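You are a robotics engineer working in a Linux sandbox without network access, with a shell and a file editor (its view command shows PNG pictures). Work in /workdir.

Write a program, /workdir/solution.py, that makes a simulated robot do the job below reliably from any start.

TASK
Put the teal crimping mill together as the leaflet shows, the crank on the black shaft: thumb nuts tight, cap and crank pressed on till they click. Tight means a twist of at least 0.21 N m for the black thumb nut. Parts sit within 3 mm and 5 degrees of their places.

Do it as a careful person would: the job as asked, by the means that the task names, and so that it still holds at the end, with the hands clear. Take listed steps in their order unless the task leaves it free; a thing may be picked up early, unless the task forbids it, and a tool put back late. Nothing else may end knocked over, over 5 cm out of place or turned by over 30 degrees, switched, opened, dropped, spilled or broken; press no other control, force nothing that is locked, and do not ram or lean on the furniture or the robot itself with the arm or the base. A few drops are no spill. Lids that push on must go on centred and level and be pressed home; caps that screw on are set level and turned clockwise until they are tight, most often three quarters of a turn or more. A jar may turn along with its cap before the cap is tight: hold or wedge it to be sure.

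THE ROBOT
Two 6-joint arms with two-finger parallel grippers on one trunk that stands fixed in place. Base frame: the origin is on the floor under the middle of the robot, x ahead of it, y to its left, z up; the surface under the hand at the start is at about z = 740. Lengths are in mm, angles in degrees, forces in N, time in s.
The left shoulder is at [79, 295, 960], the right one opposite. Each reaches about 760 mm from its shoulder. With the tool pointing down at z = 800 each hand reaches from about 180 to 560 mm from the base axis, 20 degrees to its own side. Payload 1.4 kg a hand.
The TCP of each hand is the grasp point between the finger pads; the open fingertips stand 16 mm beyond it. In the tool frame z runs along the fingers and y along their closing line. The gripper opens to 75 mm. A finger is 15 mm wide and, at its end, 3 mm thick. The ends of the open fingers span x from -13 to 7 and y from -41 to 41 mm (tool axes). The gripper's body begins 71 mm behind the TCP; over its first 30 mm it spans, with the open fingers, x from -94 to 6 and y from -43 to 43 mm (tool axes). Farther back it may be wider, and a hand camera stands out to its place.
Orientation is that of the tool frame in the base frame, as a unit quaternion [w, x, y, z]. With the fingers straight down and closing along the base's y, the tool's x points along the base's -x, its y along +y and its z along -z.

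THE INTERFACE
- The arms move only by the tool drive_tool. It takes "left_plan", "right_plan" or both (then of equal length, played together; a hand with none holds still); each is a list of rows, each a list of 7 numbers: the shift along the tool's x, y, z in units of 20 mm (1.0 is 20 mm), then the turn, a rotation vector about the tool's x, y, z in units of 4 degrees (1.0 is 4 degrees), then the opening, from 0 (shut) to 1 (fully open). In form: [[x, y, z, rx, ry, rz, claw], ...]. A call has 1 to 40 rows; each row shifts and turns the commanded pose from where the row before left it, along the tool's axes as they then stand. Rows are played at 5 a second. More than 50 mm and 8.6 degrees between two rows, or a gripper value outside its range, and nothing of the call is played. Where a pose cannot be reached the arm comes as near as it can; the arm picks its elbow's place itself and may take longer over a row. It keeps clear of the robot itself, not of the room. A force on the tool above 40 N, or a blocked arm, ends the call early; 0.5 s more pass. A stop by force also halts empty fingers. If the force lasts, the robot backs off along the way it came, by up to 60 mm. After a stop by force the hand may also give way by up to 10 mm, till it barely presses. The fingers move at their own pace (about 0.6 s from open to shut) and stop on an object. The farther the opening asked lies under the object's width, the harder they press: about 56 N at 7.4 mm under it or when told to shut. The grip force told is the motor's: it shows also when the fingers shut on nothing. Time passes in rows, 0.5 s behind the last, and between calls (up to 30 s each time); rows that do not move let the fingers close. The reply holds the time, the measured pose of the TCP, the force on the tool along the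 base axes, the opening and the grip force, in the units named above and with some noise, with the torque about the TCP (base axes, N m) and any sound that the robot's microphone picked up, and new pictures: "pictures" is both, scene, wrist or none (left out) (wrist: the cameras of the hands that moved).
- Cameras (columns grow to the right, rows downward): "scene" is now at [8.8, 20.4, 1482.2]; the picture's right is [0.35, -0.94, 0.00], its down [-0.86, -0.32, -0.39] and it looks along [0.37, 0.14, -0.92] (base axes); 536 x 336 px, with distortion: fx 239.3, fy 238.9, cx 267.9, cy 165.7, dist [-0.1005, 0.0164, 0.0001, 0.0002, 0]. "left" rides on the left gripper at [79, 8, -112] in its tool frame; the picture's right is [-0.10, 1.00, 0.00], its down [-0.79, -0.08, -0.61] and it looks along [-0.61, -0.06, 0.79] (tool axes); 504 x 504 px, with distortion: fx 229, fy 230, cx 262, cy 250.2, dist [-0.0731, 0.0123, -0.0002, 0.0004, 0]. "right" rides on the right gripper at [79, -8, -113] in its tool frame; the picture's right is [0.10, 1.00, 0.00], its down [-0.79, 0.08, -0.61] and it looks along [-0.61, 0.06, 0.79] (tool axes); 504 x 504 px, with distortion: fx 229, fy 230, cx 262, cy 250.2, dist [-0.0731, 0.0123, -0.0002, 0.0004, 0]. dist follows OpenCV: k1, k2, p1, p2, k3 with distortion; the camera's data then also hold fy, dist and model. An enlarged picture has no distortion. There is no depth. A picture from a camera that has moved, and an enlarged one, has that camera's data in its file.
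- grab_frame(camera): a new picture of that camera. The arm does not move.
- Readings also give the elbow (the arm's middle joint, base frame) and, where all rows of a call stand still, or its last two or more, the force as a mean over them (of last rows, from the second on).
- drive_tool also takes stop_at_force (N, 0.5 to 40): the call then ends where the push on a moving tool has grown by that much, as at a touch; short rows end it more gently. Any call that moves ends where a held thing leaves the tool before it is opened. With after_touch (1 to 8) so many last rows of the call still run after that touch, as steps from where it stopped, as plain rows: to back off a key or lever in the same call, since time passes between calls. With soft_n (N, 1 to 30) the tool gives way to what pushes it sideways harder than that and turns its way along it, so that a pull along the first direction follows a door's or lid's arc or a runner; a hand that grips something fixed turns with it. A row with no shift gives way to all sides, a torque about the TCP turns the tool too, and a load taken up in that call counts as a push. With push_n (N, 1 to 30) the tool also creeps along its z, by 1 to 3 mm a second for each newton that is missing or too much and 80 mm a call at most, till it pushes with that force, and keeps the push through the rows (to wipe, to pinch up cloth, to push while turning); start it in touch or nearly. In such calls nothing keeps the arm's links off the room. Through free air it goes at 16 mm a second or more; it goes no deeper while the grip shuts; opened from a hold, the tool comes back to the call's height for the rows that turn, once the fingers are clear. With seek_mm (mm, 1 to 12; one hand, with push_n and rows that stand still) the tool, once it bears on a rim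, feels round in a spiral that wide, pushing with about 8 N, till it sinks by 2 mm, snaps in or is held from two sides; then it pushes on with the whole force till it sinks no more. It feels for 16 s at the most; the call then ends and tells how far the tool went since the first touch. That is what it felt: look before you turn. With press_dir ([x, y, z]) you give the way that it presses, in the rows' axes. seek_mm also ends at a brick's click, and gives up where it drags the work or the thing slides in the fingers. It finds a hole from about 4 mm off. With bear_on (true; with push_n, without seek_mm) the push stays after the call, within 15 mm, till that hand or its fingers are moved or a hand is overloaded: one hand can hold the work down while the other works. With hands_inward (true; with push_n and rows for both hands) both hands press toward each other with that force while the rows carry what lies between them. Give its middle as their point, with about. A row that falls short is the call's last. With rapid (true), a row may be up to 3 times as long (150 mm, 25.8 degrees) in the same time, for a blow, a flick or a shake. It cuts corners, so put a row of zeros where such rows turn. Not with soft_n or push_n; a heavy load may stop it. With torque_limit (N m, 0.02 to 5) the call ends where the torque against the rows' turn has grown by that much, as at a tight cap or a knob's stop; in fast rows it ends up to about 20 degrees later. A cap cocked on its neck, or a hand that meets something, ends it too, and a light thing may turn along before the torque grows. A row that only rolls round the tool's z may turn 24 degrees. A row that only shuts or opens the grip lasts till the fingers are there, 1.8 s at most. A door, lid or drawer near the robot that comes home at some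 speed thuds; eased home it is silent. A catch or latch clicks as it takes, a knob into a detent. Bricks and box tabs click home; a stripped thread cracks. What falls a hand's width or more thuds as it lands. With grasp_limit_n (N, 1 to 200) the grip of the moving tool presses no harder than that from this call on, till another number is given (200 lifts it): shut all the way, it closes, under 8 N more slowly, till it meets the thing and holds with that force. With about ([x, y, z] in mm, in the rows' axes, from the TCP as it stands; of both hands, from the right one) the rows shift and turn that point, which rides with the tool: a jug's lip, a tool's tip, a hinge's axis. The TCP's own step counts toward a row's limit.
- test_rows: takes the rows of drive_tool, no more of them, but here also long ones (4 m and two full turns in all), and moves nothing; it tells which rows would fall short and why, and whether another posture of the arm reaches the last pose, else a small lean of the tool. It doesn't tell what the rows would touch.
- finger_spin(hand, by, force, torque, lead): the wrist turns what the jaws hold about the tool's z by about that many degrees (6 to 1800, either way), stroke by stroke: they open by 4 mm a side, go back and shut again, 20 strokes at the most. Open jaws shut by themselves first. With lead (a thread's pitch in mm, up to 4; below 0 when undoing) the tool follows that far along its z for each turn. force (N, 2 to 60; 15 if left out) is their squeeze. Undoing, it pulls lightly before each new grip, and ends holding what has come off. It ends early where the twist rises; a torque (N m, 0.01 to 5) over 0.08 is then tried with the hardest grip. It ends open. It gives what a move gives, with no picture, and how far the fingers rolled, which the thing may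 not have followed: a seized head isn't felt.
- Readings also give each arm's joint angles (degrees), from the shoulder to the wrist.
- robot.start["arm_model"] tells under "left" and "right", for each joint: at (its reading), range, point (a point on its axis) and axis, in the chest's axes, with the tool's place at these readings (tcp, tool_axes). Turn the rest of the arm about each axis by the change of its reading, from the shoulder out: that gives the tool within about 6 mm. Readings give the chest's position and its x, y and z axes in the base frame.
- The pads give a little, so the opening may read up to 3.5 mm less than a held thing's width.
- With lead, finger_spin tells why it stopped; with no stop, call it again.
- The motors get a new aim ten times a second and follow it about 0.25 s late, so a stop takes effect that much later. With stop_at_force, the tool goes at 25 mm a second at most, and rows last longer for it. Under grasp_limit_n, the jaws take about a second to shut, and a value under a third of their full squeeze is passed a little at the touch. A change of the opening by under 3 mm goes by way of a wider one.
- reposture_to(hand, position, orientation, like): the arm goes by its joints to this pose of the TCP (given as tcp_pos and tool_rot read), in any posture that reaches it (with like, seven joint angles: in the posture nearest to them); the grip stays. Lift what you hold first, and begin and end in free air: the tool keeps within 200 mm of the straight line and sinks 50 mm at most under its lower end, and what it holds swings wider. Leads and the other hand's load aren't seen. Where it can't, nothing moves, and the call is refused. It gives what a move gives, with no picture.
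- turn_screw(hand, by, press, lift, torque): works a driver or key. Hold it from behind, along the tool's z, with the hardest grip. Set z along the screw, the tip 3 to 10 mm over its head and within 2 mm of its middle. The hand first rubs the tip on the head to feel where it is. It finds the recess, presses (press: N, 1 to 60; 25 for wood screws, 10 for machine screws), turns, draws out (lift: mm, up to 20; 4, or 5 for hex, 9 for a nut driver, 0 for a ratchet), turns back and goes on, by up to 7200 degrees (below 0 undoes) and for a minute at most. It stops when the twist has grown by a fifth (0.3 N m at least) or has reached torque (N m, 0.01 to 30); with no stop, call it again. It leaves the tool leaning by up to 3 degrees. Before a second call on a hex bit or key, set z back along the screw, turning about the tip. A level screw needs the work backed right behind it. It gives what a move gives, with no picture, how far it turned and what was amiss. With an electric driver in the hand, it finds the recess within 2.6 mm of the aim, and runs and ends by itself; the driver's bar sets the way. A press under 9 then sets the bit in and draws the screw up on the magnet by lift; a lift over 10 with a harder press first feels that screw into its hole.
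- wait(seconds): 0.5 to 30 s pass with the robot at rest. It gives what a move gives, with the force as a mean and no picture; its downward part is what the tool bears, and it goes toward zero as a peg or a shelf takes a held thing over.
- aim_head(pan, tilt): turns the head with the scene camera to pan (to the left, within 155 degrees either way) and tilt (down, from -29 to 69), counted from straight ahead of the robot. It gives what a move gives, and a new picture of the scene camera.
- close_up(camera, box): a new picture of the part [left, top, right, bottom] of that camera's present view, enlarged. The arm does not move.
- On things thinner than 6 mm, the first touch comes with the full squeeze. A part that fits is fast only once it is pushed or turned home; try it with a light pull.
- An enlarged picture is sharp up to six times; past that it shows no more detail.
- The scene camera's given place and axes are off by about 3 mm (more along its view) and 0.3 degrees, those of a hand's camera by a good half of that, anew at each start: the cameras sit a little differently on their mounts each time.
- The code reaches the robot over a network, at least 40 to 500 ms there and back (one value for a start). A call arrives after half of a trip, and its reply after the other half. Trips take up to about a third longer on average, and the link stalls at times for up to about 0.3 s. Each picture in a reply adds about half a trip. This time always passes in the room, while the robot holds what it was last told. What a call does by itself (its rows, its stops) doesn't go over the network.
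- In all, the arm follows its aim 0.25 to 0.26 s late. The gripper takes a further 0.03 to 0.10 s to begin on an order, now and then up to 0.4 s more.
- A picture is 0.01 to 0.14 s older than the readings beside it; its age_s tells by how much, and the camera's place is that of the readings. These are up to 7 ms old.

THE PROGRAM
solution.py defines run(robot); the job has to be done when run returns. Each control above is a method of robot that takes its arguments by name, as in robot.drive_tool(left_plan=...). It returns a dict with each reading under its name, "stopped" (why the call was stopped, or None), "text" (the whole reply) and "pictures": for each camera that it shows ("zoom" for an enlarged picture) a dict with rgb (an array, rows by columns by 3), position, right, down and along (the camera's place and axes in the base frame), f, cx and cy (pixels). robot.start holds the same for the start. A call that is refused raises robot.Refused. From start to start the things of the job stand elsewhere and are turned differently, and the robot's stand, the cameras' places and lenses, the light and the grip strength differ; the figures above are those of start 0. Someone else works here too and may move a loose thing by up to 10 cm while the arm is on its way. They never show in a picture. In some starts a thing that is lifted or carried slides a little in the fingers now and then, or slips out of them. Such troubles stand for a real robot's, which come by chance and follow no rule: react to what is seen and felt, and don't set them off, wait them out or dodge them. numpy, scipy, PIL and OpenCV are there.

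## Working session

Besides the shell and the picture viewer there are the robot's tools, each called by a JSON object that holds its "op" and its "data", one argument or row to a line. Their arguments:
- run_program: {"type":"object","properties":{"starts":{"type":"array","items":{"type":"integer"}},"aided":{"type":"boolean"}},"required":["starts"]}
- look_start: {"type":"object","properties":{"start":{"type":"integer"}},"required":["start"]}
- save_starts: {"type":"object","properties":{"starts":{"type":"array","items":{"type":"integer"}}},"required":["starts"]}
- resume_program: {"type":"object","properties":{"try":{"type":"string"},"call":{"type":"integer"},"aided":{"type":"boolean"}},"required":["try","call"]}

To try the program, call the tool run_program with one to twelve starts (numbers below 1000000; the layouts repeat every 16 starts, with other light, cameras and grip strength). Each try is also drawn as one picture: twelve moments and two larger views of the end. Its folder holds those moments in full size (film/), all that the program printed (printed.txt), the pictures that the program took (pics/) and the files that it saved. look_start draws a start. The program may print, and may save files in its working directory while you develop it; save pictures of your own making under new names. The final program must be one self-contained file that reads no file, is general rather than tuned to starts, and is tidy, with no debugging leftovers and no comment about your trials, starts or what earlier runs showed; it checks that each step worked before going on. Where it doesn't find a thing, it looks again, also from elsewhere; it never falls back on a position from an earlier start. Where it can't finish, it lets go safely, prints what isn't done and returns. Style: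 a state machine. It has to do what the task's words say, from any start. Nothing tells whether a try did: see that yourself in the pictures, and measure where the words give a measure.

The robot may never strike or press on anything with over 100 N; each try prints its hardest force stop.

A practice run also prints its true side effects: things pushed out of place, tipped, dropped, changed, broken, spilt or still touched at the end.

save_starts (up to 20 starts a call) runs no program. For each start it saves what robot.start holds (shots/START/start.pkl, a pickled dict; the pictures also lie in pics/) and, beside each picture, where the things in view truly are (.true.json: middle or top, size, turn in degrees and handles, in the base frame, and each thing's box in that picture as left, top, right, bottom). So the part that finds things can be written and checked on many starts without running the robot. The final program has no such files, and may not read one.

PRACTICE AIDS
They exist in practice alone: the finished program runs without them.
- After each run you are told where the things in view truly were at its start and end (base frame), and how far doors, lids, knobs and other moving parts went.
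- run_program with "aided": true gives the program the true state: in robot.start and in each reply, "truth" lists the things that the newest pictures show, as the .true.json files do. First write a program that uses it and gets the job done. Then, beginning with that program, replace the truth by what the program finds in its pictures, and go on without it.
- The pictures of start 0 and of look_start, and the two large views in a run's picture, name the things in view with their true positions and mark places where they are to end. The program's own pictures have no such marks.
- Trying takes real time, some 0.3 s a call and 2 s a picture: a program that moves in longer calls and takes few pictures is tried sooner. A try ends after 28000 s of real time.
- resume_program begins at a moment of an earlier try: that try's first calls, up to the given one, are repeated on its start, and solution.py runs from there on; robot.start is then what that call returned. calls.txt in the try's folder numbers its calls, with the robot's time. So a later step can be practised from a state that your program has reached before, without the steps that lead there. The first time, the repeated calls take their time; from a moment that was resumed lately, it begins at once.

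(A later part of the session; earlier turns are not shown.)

```bash
cd /workdir; cat dev/src/f_arm.py dev/src/g_plan.py
```

```text
# -------------------------------------------------------------------- hand

FULL_OPENING, TIP = 75.0, 15.0


def finger_edge(z):
    """Tool x of the sloped side of a finger at this depth."""
    return np.interp(z, (-52, -40, -20, 0, TIP), (-94, -65, -41, -20, -6))


def finger_thickness(z):
    return np.interp(z, (-60, -40, -12, TIP), (25, 20, 7, 3))


def hand_points(opening):
    """Points on the fingers, the gripper's body, its motor and its camera, in the tool frame."""
    points = [(x, side * (opening / 2 + y), z) for z in (TIP, 9, 2, -6, -15, -25, -36, -48)
              for x in np.linspace(finger_edge(z), 6.5, int(2 + (6.5 - finger_edge(z)) / (8 if z > -20 else 20)))
              for y in (0, finger_thickness(z)) for side in (-1, 1)]
    half = max(43, opening / 2 + 25)
    points += [(x, y, -60) for x in np.linspace(-94, 6, 8) for y in (-half, -half / 2, 0, half / 2, half)]
    points += [(x, y, -101) for x in (-94, -44, 6) for y in (-43, 43)]
    points += [point for z in (-135, -170) for point in circle((-44, 0, z), 33, 6)[:, :3]]
    points += [(79 + x, y, -114 + z) for x in (-14, 14) for y in (-21, 0, 21) for z in (-16, 14)]
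    return np.array(points + [(25, 0, -118), (48, 0, -116)], float)


def hand_screens(opening):
    """The fingers and the gripper's body as solids that hide things from the hand's camera."""
    fingers = [Convex([(1, 0, 0), (0, 0, 1), (0, 0, -1), (0, -side, 0), (0, side, flare), (-0.71, 0, 0.71)],
                      [7.5, end, 66, 0.3 - opening / 2, opening / 2 + thick, 16])
               for side in (-1, 1) for flare, end, thick in ((0.2, TIP + 1, 7), (0.5, 0, 1))]
    return fingers + [Block("black", (-94, -45, -130), (8, 45, -64))]


def finger_wires(opening):
    wires, z = [], 14.76
    for side in (-1, 1):
        inner, outer = side * (opening / 2 - 0.33), side * opening / 2
        corner = (-6.1, inner, z - 1)
        wires += [Wire("black", (6.5, outer + side * 6.44, -8), (6.5, outer + side * 2.76, z - 2), (0, side, 0), 14),
                  Wire("black", (6.5, inner + side * 2, z), (6.5, inner + side * 0.3, z), (0, 0, 1), 4),
                  Wire("black", (5, inner, z), corner, (0, -side, 1), 10),
                  Wire("black", corner, (-27.3, inner, -15), (-1, 0, 1), 14)]
    return wires


class Trouble(Exception):
    """A step did not go as it should."""


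class Link:
    """The robot, with its latest readings and the sounds heard since they were last cleared."""

    def __init__(self, robot):
        self.robot, self.reading, self.heard = robot, robot.start, ""

    def call(self, control, **arguments):
        try:
            reply = getattr(self.robot, control)(**arguments)
        except self.robot.Refused as refusal:
            raise Trouble(f"{control} was refused: {refusal}") from refusal
        if "left_tcp_pos" in reply:
            self.reading = reply
        self.heard += reply["text"]
        return reply

    def close_up(self, camera, view, points):
        """An enlarged picture of what the camera's view shows of these points."""
        pixels = view.project(points)
        box = np.r_[np.maximum(pixels.min(0), 0), np.minimum(pixels.max(0), view.size)]
        if min(box[2:] - box[:2]) < 8:
            raise Trouble("the thing to be looked at is out of view")
        return self.call("close_up", camera=camera, box=box.tolist())["pictures"]["zoom"]


class Arm:
    """One arm. Poses are true ones; a filter learns from pictures how far the readings are off."""

    LOCAL = np.array([2.2, 2.2, 2.2, 0.4, 0.4, 0.5])
    STIFFNESS = np.radians([80, 80, 80, 8, 8, 10]) * 1000
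    PLAY = np.array([0.13, 0.36, 0.24, 0.27, 0.06, 0.2])

    def __init__(self, link, name):
        start = link.robot.start
        self.link, self.name = link, name
        chest = frame(nearest_rotation(np.array(start["chest axes"]).T), start["chest position"])
        self.kin = Kinematics(start["arm_model"][name], chest)
        self.error = np.zeros(15)
        self.doubt = np.diag(np.r_[np.full(6, 2.5), np.full(3, 8.0), self.LOCAL] ** 2)
        self.mount, self.lens = np.zeros(3), start["pictures"][name]
        self.take_reading()
        self.lens_pose = inverse(self.read) @ View(self.lens).pose
        self.aim, self.opening, self.astray = self.read, self.width, True
        self.sag, self.play, self.led, self.load = np.zeros(6), np.zeros(6), self.angles, np.zeros(3)
        self.part, self.grip = None, None
        self.calibrated = False

    def value(self, key):
        return np.array(self.link.reading[f"{self.name}_{key}"], float)

    def take_reading(self):
        self.read = frame(Rotation.from_quat(np.roll(self.value("tool_rot"), -1)).as_matrix(), self.value("tcp_pos"))

    @property
    def width(self):
        return float(self.value("width"))

    @property
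    def angles(self):
        q, told = self.kin.solve(self.read)[0], self.value("joint angles")[Kinematics.JOINTS]
        return q if np.abs(q - told).max() < 3 else told

    @property
    def pose(self):
        return self.placed(self.angles)

    def placed(self, q):
        return nudged(shift(*self.error[6:9]) @ self.kin.forward(q + self.error[:6]), self.error[9:])

    def solve(self, poses):
        """The joint readings at which the tool truly has these poses, and the elbow and wrist points."""
        poses = shift(*-self.error[6:9] - self.error[9:12]) @ poses
        poses[..., :3, :3] = rotation(-self.error[12:]) @ poses[..., :3, :3]
        q, elbow, knuckle = self.kin.solve(poses)
        return q - self.error[:6], elbow, knuckle

    def drift(self, before):
        """Let the local part of the error fade with the way that the joints have gone."""
        way = np.linalg.norm(self.angles - before)
        keep = math.exp(-way / 40 - 0.04 * min(way, 1))
        fade = np.r_[np.ones(9), np.full(6, keep)]
        self.error *= fade
        self.doubt = self.doubt * np.outer(fade, fade) + np.diag(np.r_[np.zeros(9), (1 - keep ** 2) * self.LOCAL ** 2])

    def rows(self, aims):
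        rows, last = [], self.aim
        for aim in aims:
            step = inverse(last) @ aim
            rows.append([*(step[:3, 3] / 20), *(rotvec(step) / 4), float(np.clip(self.opening / FULL_OPENING, 0, 1))])
            last = aim
        return rows

    def command(self, control, **arguments):
        """Call a control that moves this arm in a way of its own."""
        before = self.angles
        reply = self.link.call(control, **arguments)
        self.take_reading()
        self.aim, self.astray = self.read, True
        self.drift(before)
        return reply

    def drive(self, aims, **options):
        """Play commanded poses; gives why they were stopped, or None."""
        astray = self.astray
        for first in range(0, len(aims), 40):
            batch = aims[first:first + 40]
            reply = self.command("drive_tool", **{self.name + "_plan": self.rows(batch)}, **options)
            if reply["stopped"]:
                return reply["stopped"]
            if "out of reach" in reply["text"]:
                return "out of reach"
            self.aim, self.astray = batch[-1], astray
        return None

    def glide(self, knots, force=None, **options):
        """Pass through joint angles, leading each joint by its sag, its friction and the force to be put on."""
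        aims, first, last = [], self.angles, self.angles
        load = np.zeros(3) if force is None else np.array(force, float)
        for index, q in enumerate(knots):
            tool, axes, points = self.kin.chain(q)
            push = self.load + (load - self.load) * min(1, (index + 1) / min(3, len(knots)))
            led = q + np.cross(axes, tool[:3, 3] - points) @ push / self.STIFFNESS
            self.play = np.clip(self.play + (led - (self.led if index or self.load.any() else last)) / 0.12, -1, 1)
            last, self.led = q, led
            aims += steps(aims[-1] if aims else self.aim, self.kin.forward(led + self.sag + self.PLAY * self.play), 45, 8.4)
        self.load, stopped = load, self.drive(aims, **options)
        if stopped:
            self.load = np.zeros(3)
            if not ("torque_limit" in options and "torque" in stopped):
                raise Trouble(f"the {self.name} hand was stopped: {stopped}")
        elif force is None:
            self.sag += (last - self.angles) * (1 if self.astray or np.abs(last - first).max() > 8 else 0.6)
            self.astray = False
        return not stopped

    def line(self, *poses, pace=8.0, force=None, **options):
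        """Move along straight lines through poses, by pace millimetres a row; without a force, in free air."""
        way = [self.pose]
        for pose in poses:
            way += steps(way[-1], pose, pace, min(7.6, pace))
        knots = self.solve(np.array(way[1:]))[0]
        if self.kin.margin(knots).min() < -3:
            raise Trouble(f"the {self.name} arm does not reach there")
        return self.glide(knots, force, **options)

    def settle(self, pose, within=1.0, tries=3):
        """Move to a pose in free air and work off what the soft joints leave over."""
        for _ in range(tries):
            if np.linalg.norm(difference(pose, self.pose)) > within:
                self.line(pose)

    def set_opening(self, opening, **options):
        self.opening = opening
        self.drive([self.aim], **options)

    def view(self, picture):
        """A hand picture with the camera where it truly is."""
        view = View(picture)
        self.read = view.pose @ inverse(self.lens_pose)
        return self.attach(view)

    @property
    def camera(self):
        return shift(*-self.mount) @ self.lens_pose

    def attach(self, view):
        view.pose, view.screens = self.pose @ self.camera, [(hand_screens(self.width), self.pose)]
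        return view

    def look(self, centre=None, radius=0.0):
        """A new picture, enlarged to the ball of this radius where a centre is given."""
        if centre is None:
            return self.view(self.link.call("grab_frame", camera=self.name)["pictures"][self.name])
        lens = View(self.lens)
        lens.pose = self.pose @ self.camera
        ball = centre + radius * np.r_[lens.pose[:3, :2].T, -lens.pose[:3, :2].T]
        return self.view(self.link.close_up(self.name, lens, ball))

    def sway(self, point):
        """How the error terms move the things that the camera sees at this point."""
        tool, axes, points = self.kin.chain(self.angles + self.error[:6])
        motion = np.c_[np.r_[np.radians(np.cross(axes, tool[:3, 3] - points)).T, axes.T], np.eye(6, 3), np.eye(6)]
        motion[:3] += np.radians(np.cross(motion[3:].T, point - tool[:3, 3])).T
        return -motion

    def prior(self, pose, own):
        """Prior for seeing a body whose pose has the prior own."""
        sway = self.sway(pose[:3, 3])
        return np.linalg.cholesky(sway @ self.doubt @ sway.T + own @ own.T)

    def learn(self, views, fit, pose, own):
        """Share out a fit's offset between the hand's error and the body's pose; gives the body's pose."""
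        sway, before = self.sway(pose[:3, 3]), self.pose
        both = sway @ self.doubt @ sway.T + own @ own.T
        share = np.linalg.solve(both, difference(fit.pose, pose))
        cross = self.doubt @ sway.T
        self.error += cross @ share
        self.doubt -= cross @ fit.information @ np.linalg.solve(np.eye(6) + both @ fit.information, cross.T)
        self.doubt = (self.doubt + self.doubt.T) / 2
        pose = nudged(pose, own @ own.T @ share)
        correction = pose @ inverse(fit.pose)
        self.error[9:] += difference(correction @ before, self.pose)
        for view in views:
            view.pose = correction @ view.pose
            view.screens = [(solids, correction @ place) for solids, place in view.screens]
        return pose

    def fit_fingers(self):
        """Find where the camera sits on the hand from the outline of the open fingers."""
        view, tool = self.look(apply(self.pose, (0, 0, 8)), self.width / 2 + 14), self.pose
        view.screens = []
        fit = align([view], finger_wires(self.width), tool, spread(1.7, 1.7, 1.7, 0.1, 0.1, 0.1), tries=600)
        if fit.support > 0.6:
            self.mount += apply(inverse(tool), fit.pose[:3, 3])
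        return fit.support > 0.6


# ---------------------------------------------------------------- planning

APPROACH, LOOSE, RELEASE, STANDOFF = 16.0, 10.0, 8.0, 32.0
UPRIGHT_WRIST, TIPPED = 12.0, 12.0


class Room:
    """What the hands have to keep clear of."""

    CELL, CORNER, SIZE = 4.0, np.array([140.0, -660.0]), (170, 330)
    LOW, TALL = 27.0, 170.0

    def __init__(self, parts):
        self.parts, self.mill = parts, Part(MILL)
        self.low = self.tall = self.open = None

    def bodies(self, *skip):
        return [part.body for part in (self.mill, *self.parts) if part.pose is not None and part not in skip]

    def chart(self, survey):
        """Map what stands on the bench besides the parts: wooden holders are low, the rest counts as tall."""
        cells = np.stack(np.meshgrid(*map(np.arange, self.SIZE), indexing="ij"), -1) * self.CELL + self.CORNER
        pixels = survey.view.project(np.dstack([cells, np.full(self.SIZE, BENCH)])).astype(np.float32)
        known = survey.covered(self.bodies(), 7)
        things = (survey.bare == 0) & ~known & ~survey.view.masked
        wood = things & (paint_map(survey.rgb, "wood") > 0.5)
        wood = cv2.morphologyEx(np.uint8(wood), cv2.MORPH_OPEN, disc(3))
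        holders = cv2.dilate(cv2.morphologyEx(wood, cv2.MORPH_OPEN, disc(12)), disc(5)) > 0
        tall = cv2.morphologyEx(np.uint8(things & ~holders), cv2.MORPH_OPEN, disc(14))
        bare, wood, tall = (cv2.remap(np.uint8(mask), pixels, None, cv2.INTER_NEAREST, borderMode=mode)
                            for mask, mode in ((survey.bare, cv2.BORDER_CONSTANT), (wood, cv2.BORDER_CONSTANT),
                                               (tall, cv2.BORDER_REPLICATE)))
        front = np.flatnonzero(bare.any(1))[0] + 3
        wood[:front] = tall[:front] = 0
        self.low, self.tall, self.open = (
            self.CELL * (cv2.distanceTransform(1 - mask, cv2.DIST_L2, 3) - cv2.distanceTransform(mask, cv2.DIST_L2, 3))
            for mask in (wood, tall, 1 - bare))

    def lookup(self, chart, points):
        index = np.clip(np.rint((points[..., :2] - self.CORNER) / self.CELL).astype(int), 0, np.array(self.SIZE) - 1)
        return chart[index[..., 0], index[..., 1]]

    def clutter_gap(self, points):
        height = points[..., 2] - BENCH
        return np.minimum(np.maximum(self.lookup(self.low, points), height - self.LOW),
                          np.maximum(self.lookup(self.tall, points) + 0.2 * height, height - self.TALL))

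    @staticmethod
    def trunk_gap(points):
        x, y, z = points[..., 0], np.abs(points[..., 1]), points[..., 2]
        return np.maximum(np.minimum(np.maximum(x - 162, z - 852), np.maximum(x - 122, z - 884)), y - 420)

    def gap(self, points, skip):
        """Distance from points to the bench, the robot's trunk, the mill and the parts."""
        gap = np.minimum(points[..., 2] - BENCH, self.trunk_gap(points))
        for solids, pose in self.bodies(*skip):
            near = np.linalg.norm(points - pose[:3, 3], axis=-1) < (75 if solids in SMALL else 170)
            if near.any():
                gap[near] = np.minimum(gap[near], body_gap(solids, apply(inverse(pose), points[near])))
        return gap

    def measure(self, arm, poses, points, skip):
        """Joint margins of tool poses, and the gaps that the hand and forearm leave to things and to clutter."""
        q, elbow, knuckle = arm.solve(poses)
        spots = np.einsum("nij,kj->nki", poses[:, :3, :3], points) + poses[:, None, :3, 3]
        limb = np.nan_to_num(np.stack([knuckle + (elbow - knuckle) * k for k in (0, 0.25, 0.5)], 1))
        spots, girth = np.concatenate([spots, limb], 1), np.r_[np.zeros(len(points)), 36, 32, 32]
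        return arm.kin.margin(q), self.gap(spots, skip) - girth, self.clutter_gap(spots) - girth

    def cost(self, arm, poses, opening, skip):
        """How awkward each tool pose is; infinite where it is out of reach or touches something."""
        cost = np.full(len(poses), np.inf)
        reached = arm.kin.margin(arm.solve(poses)[0]) > 3
        if reached.any():
            points = hand_points(opening)
            margin, gap, clutter = self.measure(arm, poses[reached], points, skip)
            lever = np.r_[np.hypot(points[:, 0], points[:, 2] - TIP), 200, 200, 200]
            slack, clutter = ((value - 0.7 - 0.04 * lever) / (3 + 0.1 * lever) for value in (gap, clutter))
            slack, clutter = slack.min(1), np.maximum(1 - clutter, 0) * (0.3 + lever / 100)
            cost[reached] = (2 * ramp(margin, 14, 3) ** 2 + np.where(slack < 0, np.inf, ramp(slack, 1, 0) ** 2)
                             + clutter.max(1) + 3 * clutter.mean(1))
        return cost

    def blindness(self, arm, tools, aims, skip):
        """For each tool pose, the cost of things that stand between the camera and the origin of an aim."""
        eyes, spots = (tools @ arm.lens_pose)[:, None, :3, 3], aims[:, None, :3, 3]
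        return 3 * ramp(self.gap(spots + unit(eyes - spots) * np.arange(28, 130, 8)[:, None], skip).min(1), 8, 0)

    def free_places(self, part):
        """Poses in which a part may be put down on the open bench."""
        kind, spots, places = part.kind, [], []
        grid = np.array([(x, y, BENCH + 14) for x in range(230, 520, 12) for y in range(-300, 301, 12)], float)
        merit = np.minimum(self.lookup(self.open, grid), kind.size + 45) - np.linalg.norm(grid[:, :2] - (300, 0), axis=1) / 12
        for spot in grid[np.argsort(-merit)]:
            if len(spots) < 4 and all(np.linalg.norm(spot - other) > 90 for other in spots):
                poses = [shift(*spot[:2], BENCH) @ turn(z=yaw) @ rest for rest in kind.stages for yaw in kind.yaws(rest, 30)]
                prints = [apply(pose, kind.points) * (1, 1, 0) + spot[2] * UP for pose in poses]
                free = [pose for pose, points in zip(poses, prints)
                        if min(self.lookup(self.open, points).min(), self.gap(points, [part]).min()) > 11]
                spots += [spot] * bool(free)
                places += free
        return places

    def route(self, arm, goal):
        """Joint angles along a free way for the hand and what it holds, or None."""
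        points, ends = hand_points(max(arm.width, arm.opening)), np.array([arm.pose, goal])
        if arm.part:
            points = np.vstack([points, apply(arm.grip, arm.part.kind.points[::4])])

        def gaps(poses):
            _, gap, clutter = self.measure(arm, poses, points, [arm.part])
            return np.minimum(gap, clutter + 5).min(1)

        def spare(a, b):
            poses = np.array([arm.placed(q) for q in between(a, b, 4)])
            from_ends = np.linalg.norm(poses[:, None, :3, 3] - ends[:, :3, 3], axis=-1)
            return (gaps(poses) - np.minimum((end_gaps - 3 + 0.12 * from_ends).min(1), 22)).min()

        end_gaps, knots, exits = gaps(ends), arm.solve(ends)[0], []
        if np.isnan(knots).any():
            return None
        for end, knot in zip(ends, knots):
            inward = unit(arm.kin.base[:2] - end[:2, 3])
            vias = np.array([shift(*back, rise) @ end for rise in (0, 40, 80, 130, 190)
                             for back in ((0, 0), 70 * inward, (-70, 0), 150 * inward)])
            vias = np.clip(arm.solve(vias)[0], arm.kin.low + 2, arm.kin.high - 2)
            exits.append([(q, spare(knot, q)) for q in vias if arm.kin.margin(q) > 0])
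        pairs = [(np.abs(np.diff([knots[0], a, b, knots[1]], axis=0))[:, :4].max(1).sum() - 30 * min(c, d, 0), a, b,
                  min(c, d)) for a, c in exits[0] for b, d in exits[1]]
        best, way = -6, None
        for _, a, b, outer in sorted(pairs, key=lambda pair: pair[0])[:150]:
            least = min(outer, spare(a, b)) if outer > best else outer
            if least > best:
                best, way = least, np.vstack([between(knots[0], a, 1), between(a, b, 1), between(b, knots[1], 1)])
            if best > -1:
                break
        return way


def between(a, b, step):
    return np.linspace(a, b, int(np.abs(b - a).max() / step) + 2)[1:]


def body_gap(solids, points):
    return np.min([solid.distance(points) for solid in solids], 0)


SMALL = [kind.solids for kind in (BUSH, NUT, GEAR, CAP)]


class Grasp:
    """The tool's pose in the frame of a part, the part's width there and how much the grasp is disliked."""

    def __init__(self, pose, width, cost):
        self.pose, self.width, self.cost = pose, width, cost


def pinch(point, lean, width, depth, floor=None, spin=0.0, cost=0.0):
    """A grasp at a point on an upright axis, depth beyond the TCP, with the fingertips kept above a floor."""
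    pose = tool_pose(point, spin, lean) @ shift(-lean / 15 if abs(lean) < 45 else 0, 0, -depth)
    if floor is not None and abs(lean) < 90:
        pose = shift(z=max(0, floor - apply(pose, [(6.5, 0, TIP), (-6, 0, TIP)])[:, 2].min())) @ pose
    return Grasp(pose, width, cost + min(abs(lean - UPRIGHT_WRIST) / 30, 1.5) ** 2 * 0.6)


def grasps(kind):
    """The ways to hold a kind of part; those of round parts may be spun about the part's axis."""
    steep, flat = (12, 0, 22, 32, 44, -12, -25), (-60, -48, 60, 90, -90)
    if kind in (SILVER, BLACK):
        top = kind.points[:, 2].max()
        ways = [pinch((0, 0, top - 14), lean, 7.8, 0) for lean in steep]
        ways += [pinch((0, 0, z), lean, 28.4, 6, cost=z / 200) for lean in (*flat, 68) for z in (45, 62)]
        ways += [pinch((0, 0, 50), lean, 28.4, 11, cost=1.5) for lean in (90, -90, 70, -70, 115, -115)]
    elif kind is BRIDGE:
        ways = [pinch((0, 0, 4), lean, 32, 7, floor, spin, cost) for lean in steep for spin in (90, -90)
                for floor, cost in ((-2.5, 0), (2, 1))]
    elif kind is CRANK:
        ways = [pinch((x, 0, z), lean, 18, depth, spin=spin, cost=abs(lean) / 90) for x, z in ((0, 9), (44, 37))
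                for lean, depth in ((60, 11.5), (75, 10.5), (90, 9.5), (-60, 11.5), (-75, 10.5), (-90, 9.5), (110, 11))
                for spin in (90, -90)]
        ways += [Grasp(shift(x, 0, 20.5) @ turn(x=side) @ pinch((0, 0, 0), lean, 5, 9, -5.5, spin).pose, 5,
                       1 + (lean / 45) ** 2)
                 for side in (90, -90) for x, spin in ((21, 180), (25, 0)) for lean in (0, 20, 35, -20)]
    else:
        z, width, floor = {BUSH: (13, 22, 9.3), NUT: (10, 28, 3), GEAR: (11, 18, 7.3), CAP: (6, 16, 2.2)}[kind]
        ways = [pinch((0, 0, z), lean, width, 9, floor) for lean in (*steep, *flat)]
        ways += [pinch((0, 0, z), lean, width, 10, cost=0.5) for lean in (135, -135, 165)]
    return [way for way in ways if all(
        body_gap(kind.solids, apply(way.pose, hand_points(way.width + extra))).min() > -0.3 for extra in (2.5, APPROACH))]


class Reach:
    """For a part at each of some poses, each hand and each grasp: the cost, and the part's best spin for it."""

    def __init__(self, room, arms, part, poses, ways, rise, placing, spin=10):
        spins = [turn(z=degrees) for degrees in range(0, 360 if part.kind.symmetry == 0 else 1, spin)]
        stands = np.array([pose @ spun for pose in poses for spun in spins])
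        self.cost = np.full((len(poses), len(arms), len(ways)), np.inf)
        self.stand = np.zeros((*self.cost.shape, 4, 4))
        for i, arm in enumerate(arms):
            for j, way in enumerate(ways):
                tools, opening = stands @ way.pose, way.width + (RELEASE if placing else APPROACH)
                cost = room.cost(arm, tools, opening, [part])
                others = [tools @ shift(z=-STANDOFF), shift(z=rise) @ tools]
                if placing and part.kind is BUSH:
                    others.append(shift(z=7) @ tools @ turn(y=TIPPED))
                for other in others:
                    good = np.isfinite(cost)
                    cost[good] += 0.3 * room.cost(arm, other[good], opening, [part])
                good = np.isfinite(cost)
                cost[good] += room.blindness(arm, tools[good], stands[good] @ shift(*part.kind.middle), [part])
                cost = cost.reshape(len(poses), -1)
                self.cost[:, i, j] = cost.min(1)
                self.stand[:, i, j] = stands[np.arange(len(poses)) * len(spins) + cost.argmin(1)]
```

```bash
cd /workdir; sed -n 1,330p dev/src/h_job.py
```

```text
# --------------------------------------------------------------------- job

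class Step:
    """One part to fit and its seat on the mill.

    Heights are counted from the seat: at slide the part first touches, below guided it can only go the right way,
    and at rest it comes to lie until it is screwed or pressed.
    """

    def __init__(self, kind, y, z, slide, guided, rest=0.0):
        self.kind, self.seat, self.slide, self.guided, self.rest = kind, shift(0, y, z), slide, guided, rest
        self.name = kind.name + (" (left)" if y > 0 else " (right)" if y < 0 else "")


STEPS = [Step(BUSH, ROLLER_Y, BUSH_SEAT, 8, 4.5), Step(BUSH, -ROLLER_Y, BUSH_SEAT, 8, 4.5),
         Step(SILVER, ROLLER_Y, BUSH_SEAT, 18, 7), Step(BLACK, -ROLLER_Y, BUSH_SEAT, 18, 7),
         Step(BRIDGE, 0, POST_TOP, 42, 6),
         Step(NUT, POST_Y, BRIDGE_TOP, 12, 9, 7.3), Step(NUT, -POST_Y, BRIDGE_TOP, 12, 9, 7.3),
         Step(GEAR, ROLLER_Y, BRIDGE_TOP, 25, 15), Step(GEAR, -ROLLER_Y, BRIDGE_TOP, 34, 20),
         Step(CAP, ROLLER_Y, 111.5, 8.5, 5.5, 3), Step(CRANK, -ROLLER_Y, 111.5, 17.5, 11, 4)]
SEARCH_ORDER = [BRIDGE, NUT, BLACK, CRANK, BUSH, CAP, SILVER, GEAR]
HEAD_POSES = [(0, 60), (14, 54), (-14, 65)]
PROBES = [(0, 0), (0, 0), (0, 0), (1.2, 0), (-1.2, 0), (0, 0), (0, 1), (0, -1), (2.5, 0), (-2.5, 0)]
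TWIST, DETOUR, PATIENCE = 0.33, 4.0, 8
EXACT = spread(0.05, 0.05, 0.05, 0.01, 0.01, 0.01)


class Move:
    """A planned carry of a part by one arm, from the stand at which it is grasped to the one where it is put."""

    def __init__(self, cost, part, arm, way, source, target, final):
        self.cost, self.part, self.arm, self.way = cost, part, arm, way
        self.source, self.target, self.final = source, target, final


def levelled(kind, pose, stand):
    """The stand, spun like the pose where the part is round."""
    if kind.symmetry:
        return stand
    return stand @ turn(z=rotvec(inverse(stand) @ pose)[2])


def from_above(point, width, depth, floor=None):
    """Grasps round an upright axis, from all sides."""
    return [pinch(point, lean, width, depth, floor, spin) for lean in (12, 0, 24, 36) for spin in range(0, 360, 20)]


class Crew:
    """Both arms and the cameras: getting about, and seeing where things are."""

    def __init__(self, robot):
        self.link = Link(robot)
        self.arms = [Arm(self.link, name) for name in ("left", "right")]
        self.room = Room([Part(step.kind) for step in STEPS])
        self.done, self.upset, self.surveys = [], set(), 0

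    @staticmethod
    def park_pose(arm):
        return tool_pose((200, 520 * arm.kin.side, 1020))

    def swing_aside(self):
        """Take both hands from where they start, high over the bench, out of the head camera's view."""
        plans = {}
        for arm in self.arms:
            step = difference(self.park_pose(arm), arm.read)
            aims = [nudged(arm.aim, step * (k + 1) / 16) for k in range(16)]
            plans[arm.name + "_plan"], arm.aim = arm.rows(aims), aims[-1]
        self.link.call("drive_tool", **plans)
        for arm in self.arms:
            arm.take_reading()

    def park(self, but=None):
        for arm in self.arms:
            if arm is not but and np.linalg.norm((arm.pose - self.park_pose(arm))[:3, 3]) > 60:
                self.follow(arm, self.park_pose(arm))

    def travel(self, arm, goal):
        """Go to a pose by a free way; the other arm is parked first."""
        self.park(but=arm)
        self.follow(arm, goal)

    def follow(self, arm, goal):
        way = self.room.route(arm, goal)
        if way is None:
            raise Trouble(f"no free way for the {arm.name} hand")
        knots, last, poses = [], arm.read, [arm.kin.forward(q) for q in way]
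        for index, q in enumerate(way):
            ahead = difference(poses[min(index + 1, len(way) - 1)], last)
            pace = min(38, 12 + min(index, len(way) - index))
            if index == len(way) - 1 or np.linalg.norm(ahead[:3]) > pace or np.linalg.norm(ahead[3:]) > pace / 5.2:
                knots.append(q)
                last = poses[index]
        arm.glide(knots)
        arm.settle(goal, 4, 2)

    def head_survey(self):
        pan, tilt = HEAD_POSES[self.surveys % len(HEAD_POSES)]
        self.surveys += 1
        view = View(self.link.call("aim_head", pan=pan, tilt=tilt)["pictures"]["scene"])
        local = apply(inverse(view.pose), WORK_AREA)
        rays = local[:, :2] / local[:, 2:]
        low, size = rays.min(0), np.ptp(rays, axis=0) / (3, 2)
        edge = np.array([(a, b) for a in (-0.03, 0.5, 1.03) for b in (-0.03, 0.5, 1.03)])
        tiles = [apply(view.pose, 500 * np.c_[low + size * (edge + cell), np.ones(9)]) for cell in np.ndindex(3, 2)]
        return Survey(stitch([self.link.close_up("scene", view, tile) for tile in tiles]))

    def find_parts(self, survey, kinds):
        """Give the parts of these kinds whose places are not known the best matches in a survey."""
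        for kind in kinds:
            missing = [part for part in self.room.parts if part.kind is kind and part.pose is None]
            rests = kind.rests if kind in self.upset else kind.laid_out
            for score, pose in survey.find(kind, self.room.bodies(), rests) if missing else ():
                taken = [part.middle for part in self.room.parts if part.pose is not None]
                if missing and score > 0.3 and all(np.linalg.norm(apply(pose, kind.middle) - m) > 15 for m in taken):
                    missing.pop().pose = pose

    def assembly(self):
        return MILL.solids + [Moved(solid, step.seat[:3, 3]) for step, _ in self.done if step.kind is not CRANK
                              for solid in step.kind.solids]

    def sight_mill(self, arm, views, tries=1200):
        """Correct the hand's pose by pictures of the mill."""
        pose, fits = self.room.mill.pose, []
        if arm.part:
            arm.part.pose = arm.pose @ arm.grip
        others = self.room.bodies(self.room.mill, *(part for _, part in self.done))
        for width in (1, 2.5):
            if not fits or fits[0].support < 0.55:
                prior = width * arm.prior(pose, EXACT)
                fits.append(align(views, self.assembly(), pose, prior, others, int(tries * width)))
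        fit = max(fits, key=lambda fit: fit.support)
        if fit.support < 0.42 or fit.count < 40:
            raise Trouble(f"the {arm.name} hand's camera does not make out the mill")
        arm.learn(views, fit, pose, EXACT)

    def sight_grip(self, arm, views):
        """Measure how the held part sits in the fingers; a small tilt of a small part cannot be told."""
        kind, tool, views = arm.part.kind, arm.pose, [arm.attach(view) for view in views]
        pose, fits = tool @ arm.grip, []
        for sigmas in ((2.5, 0.7, 2.5, 0.2, 0.2, 0.2), (4, 0.7, 4, 1.2, 6, 1.5)):
            prior = np.kron(np.eye(2), tool[:3, :3]) @ spread(*sigmas)
            prior[:3] += np.radians(np.cross(prior[3:].T, pose[:3, 3] - apply(tool, (0, 0, 8)))).T
            fits.append(align(views, kind.solids, pose, prior, self.room.bodies(arm.part), 1500))
        tilted = np.linalg.norm(difference(fits[1].pose, pose)[3:]) > 45 / kind.size
        fit = fits[int(fits[1].support > fits[0].support + (-0.03 if tilted else 0.15))]
        if fit.support < 0.35:
            raise Trouble(f"the {kind.name} is not seen in the fingers")
        arm.part.pose = fit.pose
        arm.grip = inverse(tool) @ arm.part.pose

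    def sight_both(self, arm):
        """Look at the held part and at the mill."""
        kind, pose = arm.part.kind, arm.pose @ arm.grip
        spots = apply(pose, [(0, y, -4) for y in (-POST_Y, POST_Y)] if kind is BRIDGE else [(0, 0, 6)])
        views = [arm.look()]
        views.append(arm.look(min(spots, key=lambda spot: np.linalg.norm(spot - views[0].eye)), 30))
        self.sight_mill(arm, views)
        self.sight_grip(arm, views if kind.size > 30 else views[::-1])

    def sight_part(self, arm, part):
        """Look at a loose part from close by and correct its pose and the hand's."""
        kind, pose = part.kind, part.pose
        own = spread(4, 4, 3, 2.5, 2.5, 4) if kind is CRANK else spread(4, 4, 0.5, 0.3, 0.3, 3)
        view, others = arm.look(part.middle, kind.size + 22), self.room.bodies(part)
        guesses = [pose]
        if kind in (SILVER, BLACK) and abs(pose[2, 2]) < 0.5:
            guesses.append(pose @ shift(z=48) @ turn(y=180) @ shift(z=-48))
        elif kind in self.upset:
            own[5, 5] = 10
            for rest in kind.stages:
                poses = [shift(*part.middle[:2], BENCH) @ turn(z=yaw) @ rest for yaw in kind.yaws(rest, 20)]
                seen = best_fit(view, kind, poses, arm.prior(pose, own), others)[1]
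                if seen is not None:
                    guesses.append(min(poses, key=lambda guess: np.linalg.norm(difference(seen, guess)[3:])))
        fits = [align([view], kind.solids, guess, arm.prior(guess, own), others, 2500) for guess in guesses]
        scores = [likeness(view, kind, fit, others) for fit in fits]
        best = int(np.argmax(scores))
        say('      likeness', np.round(scores, 2).tolist())
        if scores[best] < 0.35:
            raise Trouble(f"the {kind.name} is not where it was")
        part.pose = arm.learn([view], fits[best], guesses[best], own)

    def sight_mounted(self, arm, part):
        """Look at a part on the mill and correct its height, and the way it points."""
        kind = part.kind
        views = [arm.look(), arm.look(part.middle, kind.size + 14)]
        self.sight_mill(arm, views)
        prior = spread(0.6, 0.6, 3, 30 / kind.size / 2, 30 / kind.size / 2, 8 if kind is CRANK else 0.5)
        fit = align(views[::-1], kind.solids, part.pose, prior, self.room.bodies(part), 1500)
        if fit.support < 0.35:
            return False
        spin = rotvec(inverse(part.pose) @ fit.pose)[2] if kind is CRANK else 0
        part.pose = shift(z=fit.pose[2, 3] - part.pose[2, 3]) @ part.pose @ turn(z=spin)
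        return True

    def calibrate(self, arm):
        """Learn the arm's errors from its fingers and from two views of the mill."""
        mill = self.room.mill.pose
        bearing = heading(mill[:2, 3] - arm.kin.base[:2])
        arm.opening, fingers = FULL_OPENING, False
        for yaw, tilt, back, height in ((bearing * 0.3, 10, 85, 190), (bearing * 1.3, 25, 40, 150)):
            spot = mill[:3, 3] + turn(z=bearing)[:3, :3] @ (-back, 0, height + 30 * (len(self.done) > 3))
            while arm.kin.margin(arm.solve(tool_pose(spot, yaw, tilt))[0]) < 8:
                spot -= turn(z=bearing)[:3, :3] @ (10, 0, 0)
            self.travel(arm, tool_pose(spot, yaw, tilt))
            fingers = fingers or arm.fit_fingers()
            self.sight_mill(arm, [arm.look()], 5000)
        arm.calibrated = True


class Job(Crew):
    """The state machine; each state returns the next one, and a Trouble leads to recover."""

    def __init__(self, robot):
        super().__init__(robot)
        self.ways = {kind: grasps(kind) for kind in SEARCH_ORDER}
        self.todo, self.move, self.troubles = list(STEPS), None, 0
        self.secured, self.drag, self.random = False, 0.0, np.random.default_rng(1)

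    @property
    def step(self):
        return self.todo[0]

    @property
    def seat(self):
        return self.room.mill.pose @ self.step.seat

    # ---- choosing

    def seats(self):
        """The poses in which the part of this step may go on, and what each costs."""
        if self.step.kind is CRANK:
            yaws = np.arange(-180, 180, 15)
            return [self.seat @ turn(z=yaw - 90) for yaw in yaws], np.minimum(np.abs(yaws), 1 + np.abs(yaws) / 180)
        yaws = (0, 180) if self.step.kind is BRIDGE else (0,)
        return [self.seat @ turn(z=yaw) for yaw in yaws], np.zeros(len(yaws))

    def best_move(self, part, held=None):
        """The cheapest carry toward the seat; where a new grip is needed, it ends on the bench."""
        kind, ways, (seats, extra) = part.kind, self.ways[part.kind], self.seats()
        dislike = np.array([way.cost for way in ways])
        goal = Reach(self.room, self.arms, part, seats, ways, self.step.slide + 8, True)
        source = Reach(self.room, self.arms, part, [kind.squared(part.pose)], ways, 30, False)
        stands, onward, first = goal.stand, goal.cost + extra[:, None, None], source.cost[0] + dislike
        if held:
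            first = np.full(first.shape, np.inf)
            first[self.arms.index(held.arm), ways.index(held.way)] = 0
        places = self.room.free_places(part) if held or (first + onward).min() > DETOUR + 1 else []
        if places:
            stage = Reach(self.room, self.arms, part, places, ways, 30, False, 30)
            stands = np.concatenate([stands, stage.stand])
            for _ in range(2):
                rest = np.minimum((stage.cost + dislike + onward.min(0)).min((1, 2)), 100 if held else np.inf)
                onward = np.concatenate([onward[:len(seats)], stage.cost + DETOUR + rest[:, None, None]])
        if held:
            onward[:len(seats)] = np.inf
        cost = first + onward
        k, i, j = np.unravel_index(cost.argmin(), cost.shape)
        return Move(cost[k, i, j], part, self.arms[i], ways[j], source.stand[0, i, j], stands[k, i, j], k < len(seats))

    def reach_over(self, ways, turns=(0,)):
        """Bring a hand over the mounted part so that it can follow it through the turns; gives the grasp, or None."""
        part, options = self.move.part, []
        for arm in self.arms:
            for way in ways:
                tools = np.array([part.pose @ turn(z=spin) @ way.pose for spin in turns])
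                tools = np.concatenate([tools[:1] @ shift(z=-STANDOFF), tools])
                costs = self.room.cost(arm, tools, way.width + LOOSE, [part])
                own = body_gap(part.kind.solids, apply(way.pose, hand_points(way.width + LOOSE))).min()
                cost = costs.mean() + costs.max() + way.cost + 0.3 * (arm is not self.move.arm) + ramp(own, 2, 0) * 9
                options.append((cost + 0.5 * self.troubles * self.random.random(), arm, way))
        cost, arm, way = min(options, key=lambda option: option[0])
        if not np.isfinite(cost):
            return None
        if not arm.calibrated:
            self.calibrate(arm)
        self.move.arm, self.move.way, arm.opening = arm, way, way.width + LOOSE
        self.travel(arm, part.pose @ way.pose @ shift(z=-STANDOFF))
        arm.settle(part.pose @ way.pose @ shift(z=-STANDOFF), 1.5, 2)
        self.check_mounted()
        return way

    def close_in(self):
        """Go from over the mounted part into the chosen grasp."""
        arm, tool = self.move.arm, self.move.part.pose @ self.move.way.pose
        arm.settle(tool @ shift(z=-16), 1.5, 2)
        self.sight_mill(arm, [arm.look()])
        arm.line(tool, pace=4)

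    def check_mounted(self):
        move = self.move
        if not self.sight_mounted(move.arm, move.part):
            move.part.mounted = False
            raise Trouble(f"the {move.part.kind.name} is not seen on its seat")
        say('      height', round(move.part.pose[2, 3] - self.seat[2, 3], 1), round(heading(move.part.pose[:2, 0])))

    def back_off(self, arm):
        arm.line(arm.pose @ shift(z=-STANDOFF), pace=5)

    # ---- states: finding and fetching

    def start(self):
        self.swing_aside()
        return self.survey

    def survey(self):
        self.park()
        survey, mill = self.head_survey(), self.room.mill
        if mill.pose is None:
            score, pose = max(survey.find(MILL, [], MILL.rests), key=lambda entry: entry[0], default=(0, None))
            if score < 0.35:
                raise Trouble("the base is not seen")
            mill.pose = shift(*pose[:2, 3], BENCH) @ turn(z=(heading(pose[:2, 0]) + 90) % 180 - 90)
        for part in self.room.parts:
            part.pose = part.pose if part.mounted else None
        self.find_parts(survey, SEARCH_ORDER)
        self.room.chart(survey)
        return self.plan

    def plan(self):
        if not self.todo:
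            return self.leave
        kind, self.move, self.secured = self.step.kind, None, False
        moves = [self.best_move(part) for part in self.room.parts
                 if part.kind is kind and not part.mounted and part.pose is not None]
        if not moves:
            self.upset.add(kind)
            raise Trouble(f"no {kind.name} is seen")
        move = min(moves, key=lambda move: move.cost)
        if not np.isfinite(move.cost):
```

```bash
cd /workdir; sed -n 330,700p dev/src/h_job.py
```

```text
        if not np.isfinite(move.cost):
            raise Trouble(f"no hand can take the {kind.name} from where it lies")
        self.move = move
        if not move.arm.calibrated:
            self.calibrate(move.arm)
        return self.approach

    def approach(self):
        move, arm, part = self.move, self.move.arm, self.move.part
        planned, grasp = part.pose, inverse(part.pose) @ move.source @ move.way.pose
        arm.opening = move.way.width + APPROACH
        self.travel(arm, part.pose @ grasp @ shift(z=-STANDOFF))
        for _ in range(3):
            self.sight_part(arm, part)
            if np.linalg.norm(difference(part.pose, planned)) > 16:
                self.troubles += 0.25
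                return self.plan
            hover = part.pose @ grasp @ shift(z=-STANDOFF)
            if np.linalg.norm(difference(hover, arm.pose)) < 5:
                break
            arm.settle(hover, 1.5)
        arm.line(part.pose @ grasp @ shift(z=-14), pace=6)
        arm.line(part.pose @ grasp, pace=4)
        arm.settle(part.pose @ grasp, 1.5, 2)
        move.source = part.pose @ grasp @ inverse(move.way.pose)
        return self.grasp

    def grasp(self):
        move, arm, part = self.move, self.move.arm, self.move.part
        arm.set_opening(0, grasp_limit_n=200)
        if not -4.5 < arm.width - move.way.width < 2.5:
            raise Trouble(f"the fingers missed the {part.kind.name}")
        arm.part, arm.grip = part, inverse(arm.pose) @ part.pose
        arm.grip[1, 3] -= apply(arm.grip, apply(inverse(part.pose) @ move.source @ move.way.pose, (0, 0, 8)))[1]
        arm.astray = True
        arm.line(shift(z=30) @ arm.pose, pace=6)
        self.sight_grip(arm, [arm.look(apply(arm.pose @ arm.grip, part.kind.middle), part.kind.size + 10)])
        return self.carry if move.final else self.put_down

    def holding_pose(self, stand):
        """The tool pose that brings the held part to a stand."""
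        arm = self.move.arm
        return levelled(arm.part.kind, stand @ self.move.way.pose @ arm.grip, stand) @ inverse(arm.grip)

    def put_down(self):
        move, arm = self.move, self.move.arm
        tool = self.holding_pose(move.target)
        self.travel(arm, shift(z=30) @ tool)
        arm.line(shift(z=8) @ tool, pace=4)
        arm.line(shift(z=-5) @ tool, pace=2, force=0 * UP)
        arm.line(shift(z=-1) @ arm.pose, force=0 * UP)
        self.let_go(move.target)
        self.troubles += 0.5
        return self.plan

    def let_go(self, pose):
        move, arm = self.move, self.move.arm
        arm.set_opening(move.way.width + RELEASE)
        move.part.pose, arm.part, arm.astray = pose, None, True
        self.back_off(arm)

    def carry(self):
        aside = self.room.mill.pose[:3, 1] * (-11 if self.step.kind is BLACK else 0)
        self.travel(self.move.arm, self.holding_pose(shift(*aside[:2], self.step.slide + 14) @ self.move.target))
        return self.line_up

    # ---- states: putting a part on

    def offset(self):
        """The step from its target to where the held part is."""
        held = self.move.arm.pose @ self.move.arm.grip
        return difference(held, levelled(self.move.part.kind, held, self.move.target))

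    def axes(self):
        """Level directions: away from the hand's camera, and along the closing line."""
        ahead = unit(np.cross(self.move.target[:3, :3] @ self.move.way.pose[:3, 1], UP))
        return np.array([ahead, np.cross(UP, ahead)])

    def above(self, height, aside=(0, 0), tip=0.0):
        """The tool pose that holds the part so far above its target, tipped forward about the edge of its foot."""
        arm, axes = self.move.arm, self.axes()
        stand = levelled(arm.part.kind, arm.pose @ arm.grip, self.move.target)
        edge = stand[:3, 3] + 7 * axes[0]
        place = edge + np.array(aside) @ axes + height * UP
        return shift(*place) @ turn(*tip * axes[1]) @ shift(*-edge) @ stand @ inverse(arm.grip)

    def line_up(self):
        arm, slide = self.move.arm, self.step.slide
        for _ in range(3):
            self.sight_both(arm)
            far = np.linalg.norm(self.offset() * [1, 1, 0, 2, 2, 1]) > 6
            arm.line(self.above(slide + 10), pace=4)
            if not far:
                break
        return self.insert

    def hook_in(self, aside):
        """Dip the edge of a blunt foot into the hole, push it to the far wall and straighten up."""
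        arm, slide, back = self.move.arm, self.step.slide, np.array(aside) - (2, 0)
        arm.line(self.above(slide + 9, back, TIPPED), self.above(slide + 5, back, TIPPED), pace=3)
        self.sight_both(arm)
        arm.line(self.above(slide + 2.5, back, TIPPED), pace=2)
        arm.line(self.above(slide - 1, back, TIPPED), pace=1, force=0 * UP)
        arm.line(*[self.above(slide - 1.5, back, TIPPED)] * 3, force=-3 * UP)
        arm.line(self.above(slide - 1.5, aside, TIPPED), pace=0.5, force=self.axes()[0] - 3 * UP)
        arm.line(self.above(slide - 1.5, aside, -3), pace=1, force=self.axes()[0] - 3 * UP)

    def hover(self, height, aside):
        """Come down through free air to a height just over a rim, as truly as the joints allow."""
        arm = self.move.arm
        arm.line(self.above(height + 3, aside), pace=2)
        self.sight_both(arm)
        arm.line(self.above(height, aside), pace=1.5)
        for _ in range(2):
            if np.linalg.norm(self.offset()[:2] - (aside @ self.axes())[:2]) > 0.7:
                arm.line(self.above(height + 3, aside), self.above(height, aside), pace=1.5)

    def sink(self, aside):
        """Lower the part for as long as it follows; where it catches, push it down and toward the middle."""
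        arm, step = self.move.arm, self.step
        for _ in range(14):
            height = self.offset()[2]
            arm.line(self.above(max(height - 7, step.rest - 2), aside), pace=1.2, force=0 * UP)
            say('      sink', self.offset())
            if step.rest + 1.5 < self.offset()[2] < height - 4.5:
                continue
            self.sight_both(arm)
            miss = self.offset()
            say('      miss', miss)
            if miss[2] < min(step.rest + 3, step.guided):
                return True
            inward = aside @ self.axes() - np.r_[miss[:2], 0]
            arm.line(*[self.above(miss[2] - 2.5, aside)] * 4, force=inward / max(1, np.linalg.norm(inward)) - 4 * UP)
            say('      push', self.offset())
            if self.offset()[2] > miss[2] - 2:
                return miss[2] < step.guided
        return False

    def insert(self):
        arm, rim = self.move.arm, self.step.slide
        for aside in np.array(PROBES):
            if self.step.kind is BUSH:
                self.hook_in(aside)
            else:
                self.hover(rim + 2.5, aside)
            if self.sink(aside):
                return self.release
            rim = min(self.offset()[2], self.step.slide)
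            arm.line(shift(z=5) @ arm.pose, pace=2, force=0 * UP)
        raise Trouble(f"the {arm.part.kind.name} does not go into its place")

    def release(self):
        move, arm = self.move, self.move.arm
        if self.step.kind is CAP:
            self.secured = self.push_home(arm, 33)
        arm.line(arm.pose, arm.pose, force=0 * UP)
        move.part.mounted = True
        self.let_go(shift(z=0 if self.secured else self.step.rest) @ move.target)
        return self.screw if self.step.kind is NUT else self.inspect

    # ---- states: making a part fast

    def inspect(self):
        """Measure how the part sits, and tell what it still needs."""
        self.check_mounted()
        kind, pose = self.step.kind, self.move.part.pose
        down = pose[2, 3] - self.seat[2, 3] < 2
        if kind is NUT:
            return self.finish if down and self.secured else self.screw
        if not (self.secured if self.step.rest else down):
            return self.press
        return self.swing if kind is CRANK and abs(self.crank_error()) > 3 else self.finish

    def revisit(self):
        """Look at the seat from another side."""
        if not self.reach_over(from_above((0, 0, self.step.kind.points[:, 2].max() + 6), 30, 15)):
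            raise Trouble("no hand gets a view of the seat")
        return self.inspect

    def push_home(self, arm, most):
        """Press straight down, harder and harder; tells whether there was a click."""
        self.link.heard, force, first = "", 0, arm.pose
        while force < most and "click" not in self.link.heard and np.linalg.norm(difference(arm.pose, first)[:3]) < 12:
            force += 3
            arm.line(*[arm.pose] * 3, force=-force * UP)
            say('      press', force, difference(arm.pose, first), arm.value('wrist_force'))
        for share in (0.6, 0.3, 0):
            arm.line(*[arm.pose] * 3, force=-share * force * UP)
        return "click" in self.link.heard

    def press(self):
        kind = self.step.kind
        top = 23 if kind is CRANK else kind.points[:, 2].max()
        self.troubles += 0.5
        if not self.reach_over(from_above((0, 0, top + 4), -LOOSE, TIP)):
            raise Trouble(f"no hand has room to press the {kind.name}")
        self.close_in()
        arm = self.move.arm
        arm.line(shift(z=-7) @ arm.pose, pace=1.5, force=0 * UP)
        self.secured = self.push_home(arm, 33 if self.step.rest else 9)
        self.back_off(arm)
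        return self.inspect

    def grip_to_turn(self, ways, degrees):
        """Close in on the mounted part for a stroke as long as there is room for; gives the tool's poses along it."""
        for share in (1, 0.75, 0.5, 0.25):
            if self.reach_over(ways, np.linspace(0, share * degrees, 2 + int(abs(share * degrees) / 20))):
                self.close_in()
                spins = np.linspace(0, share * degrees, 2 + int(abs(share * degrees) / 7.5))
                return [self.move.part.pose @ turn(z=spin) @ self.move.way.pose for spin in spins]
        raise Trouble(f"no hand has room to turn the {self.step.kind.name}")

    def grip_mounted(self, force):
        arm = self.move.arm
        arm.set_opening(0, grasp_limit_n=force)
        if abs(arm.width - self.move.way.width + 1) > 4:
            raise Trouble(f"the fingers missed the {self.step.kind.name}")

    def screw(self):
        part, self.secured = self.move.part, False
        self.troubles += 0.5
        arc = self.grip_to_turn(from_above((0, 0, 9), 28, 9, 4), -160)
        arm, drags = self.move.arm, []
        stroke = np.linalg.norm(difference(arc[-1], arc[0])[3:])
        for _ in range(int(2900 / stroke)):
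            self.grip_mounted(20)
            lower = shift(z=max(self.seat[2, 3] - part.pose[2, 3], -stroke / 288))
            if not arm.line(*arc[1:], force=0 * UP, torque_limit=0.12):
                self.drag = np.median(drags) if len(drags) > 2 else self.drag
                return self.tighten
            drags.append(arm.value("moment")[2])
            arm.set_opening(self.move.way.width + LOOSE)
            part.pose, arc = lower @ part.pose, [lower @ pose for pose in arc]
            arm.line(*arc[-2::-1])
        self.back_off(arm)
        return self.inspect

    def tighten(self):
        """Turn on in small steps with a hard grip until the twist exceeds the wrist's own drag by enough."""
        arm, way = self.move.arm, self.move.way
        arm.set_opening(way.width + LOOSE)
        start = self.move.part.pose
        now = rotvec(inverse(start) @ arm.pose @ inverse(way.pose))[2]
        arm.line(start @ turn(z=now) @ way.pose, start @ turn(z=min(now + 45, 0) if now < -100 else now) @ way.pose)
        now, twists = rotvec(inverse(start) @ arm.pose @ inverse(way.pose))[2], [0]
        self.grip_mounted(200)
        while not self.secured and len(twists) < 24:
            goal = start @ turn(z=now - 2 * len(twists)) @ way.pose
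            arm.line(goal, goal, force=0 * UP)
            twists.append(arm.value("moment")[2] - max(self.drag, 0.05))
            say('      twist', len(twists), round(float(twists[-1]), 2), round(float(self.drag), 2), difference(arm.pose, goal), arm.width)
            self.secured = np.mean(twists[-2:]) > TWIST
        arm.line(arm.pose, force=0 * UP)
        arm.set_opening(way.width + LOOSE)
        self.back_off(arm)
        return self.inspect

    def crank_error(self):
        """The turn that makes the crank point at the right post, as in the leaflet."""
        return wrap(heading(self.seat[:2, 0]) - 90 - heading(self.move.part.pose[:2, 0]))

    def swing(self):
        self.troubles += 0.5
        arc = self.grip_to_turn(from_above((44, 0, 40), 18, 9), self.crank_error())
        arm, move = self.move.arm, self.move
        self.grip_mounted(20)
        arm.line(*arc[1:], arc[-1], pace=4, force=0 * UP)
        arm.set_opening(move.way.width + LOOSE)
        move.part.pose = arc[-1] @ inverse(move.way.pose)
        self.back_off(arm)
        return self.inspect

    def finish(self):
        part = self.move.part
        part.pose = part.pose if part.kind is CRANK else self.seat
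        self.done.append((self.todo.pop(0), part))
        self.move, self.troubles = None, 0
        return self.plan

    # ---- states: trouble and the end

    def recover(self):
        """Get the hand clear, then go on from what is known about the part."""
        move = self.move
        if move is None:
            return self.survey if self.todo else self.leave
        arm, part = move.arm, move.part
        move.way.cost += 0.7
        if arm.part:
            arm.line(arm.pose, force=0 * UP)
            part.pose = arm.pose @ arm.grip
            near = np.linalg.norm(part.pose[:2, 3] - self.seat[:2, 3]) < 12
            if abs(arm.width - move.way.width) < 5:
                arm.line(shift(z=max(15, near * (self.seat[2, 3] + self.step.slide + 14 - part.pose[2, 3]))) @ arm.pose,
                         pace=3, force=0 * UP)
                aside = self.best_move(part, move)
                if not np.isfinite(aside.cost):
                    return self.carry
                self.move = aside
                return self.put_down
            arm.part, part.pose, part.mounted = None, shift(z=self.step.rest) @ move.target, near
            self.upset.add(part.kind)
        elif arm.opening == 0 and arm.width > 2:
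            arm.set_opening(min(arm.width + LOOSE, FULL_OPENING))
        if self.room.gap(apply(arm.pose, hand_points(arm.width)), []).min() < 15:
            self.back_off(arm)
        if part.mounted:
            return self.revisit
        self.move, part.pose = None, None
        return self.survey

    def leave(self):
        self.park()
        print("The mill is put together.")

    def give_up(self):
        """Put down what is held, take the hands away and tell what is left."""
        for state in (self.recover, self.park):
            try:
                if state() == self.put_down:
                    self.put_down()
            except Trouble as trouble:
                print(f"While letting go: {trouble}.")
        print("Not done:", ", ".join(step.name for step in self.todo) or "parking the hands")

    def run(self, state=None):
        state = state or self.start
        while state:
            try:
                state = state()
            except Trouble as trouble:
                print(f"Trouble: {trouble}.")
                self.troubles += 1
                state = self.recover
            if state and self.troubles > PATIENCE:
                return self.give_up()


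def run(robot):
    Job(robot).run()
```

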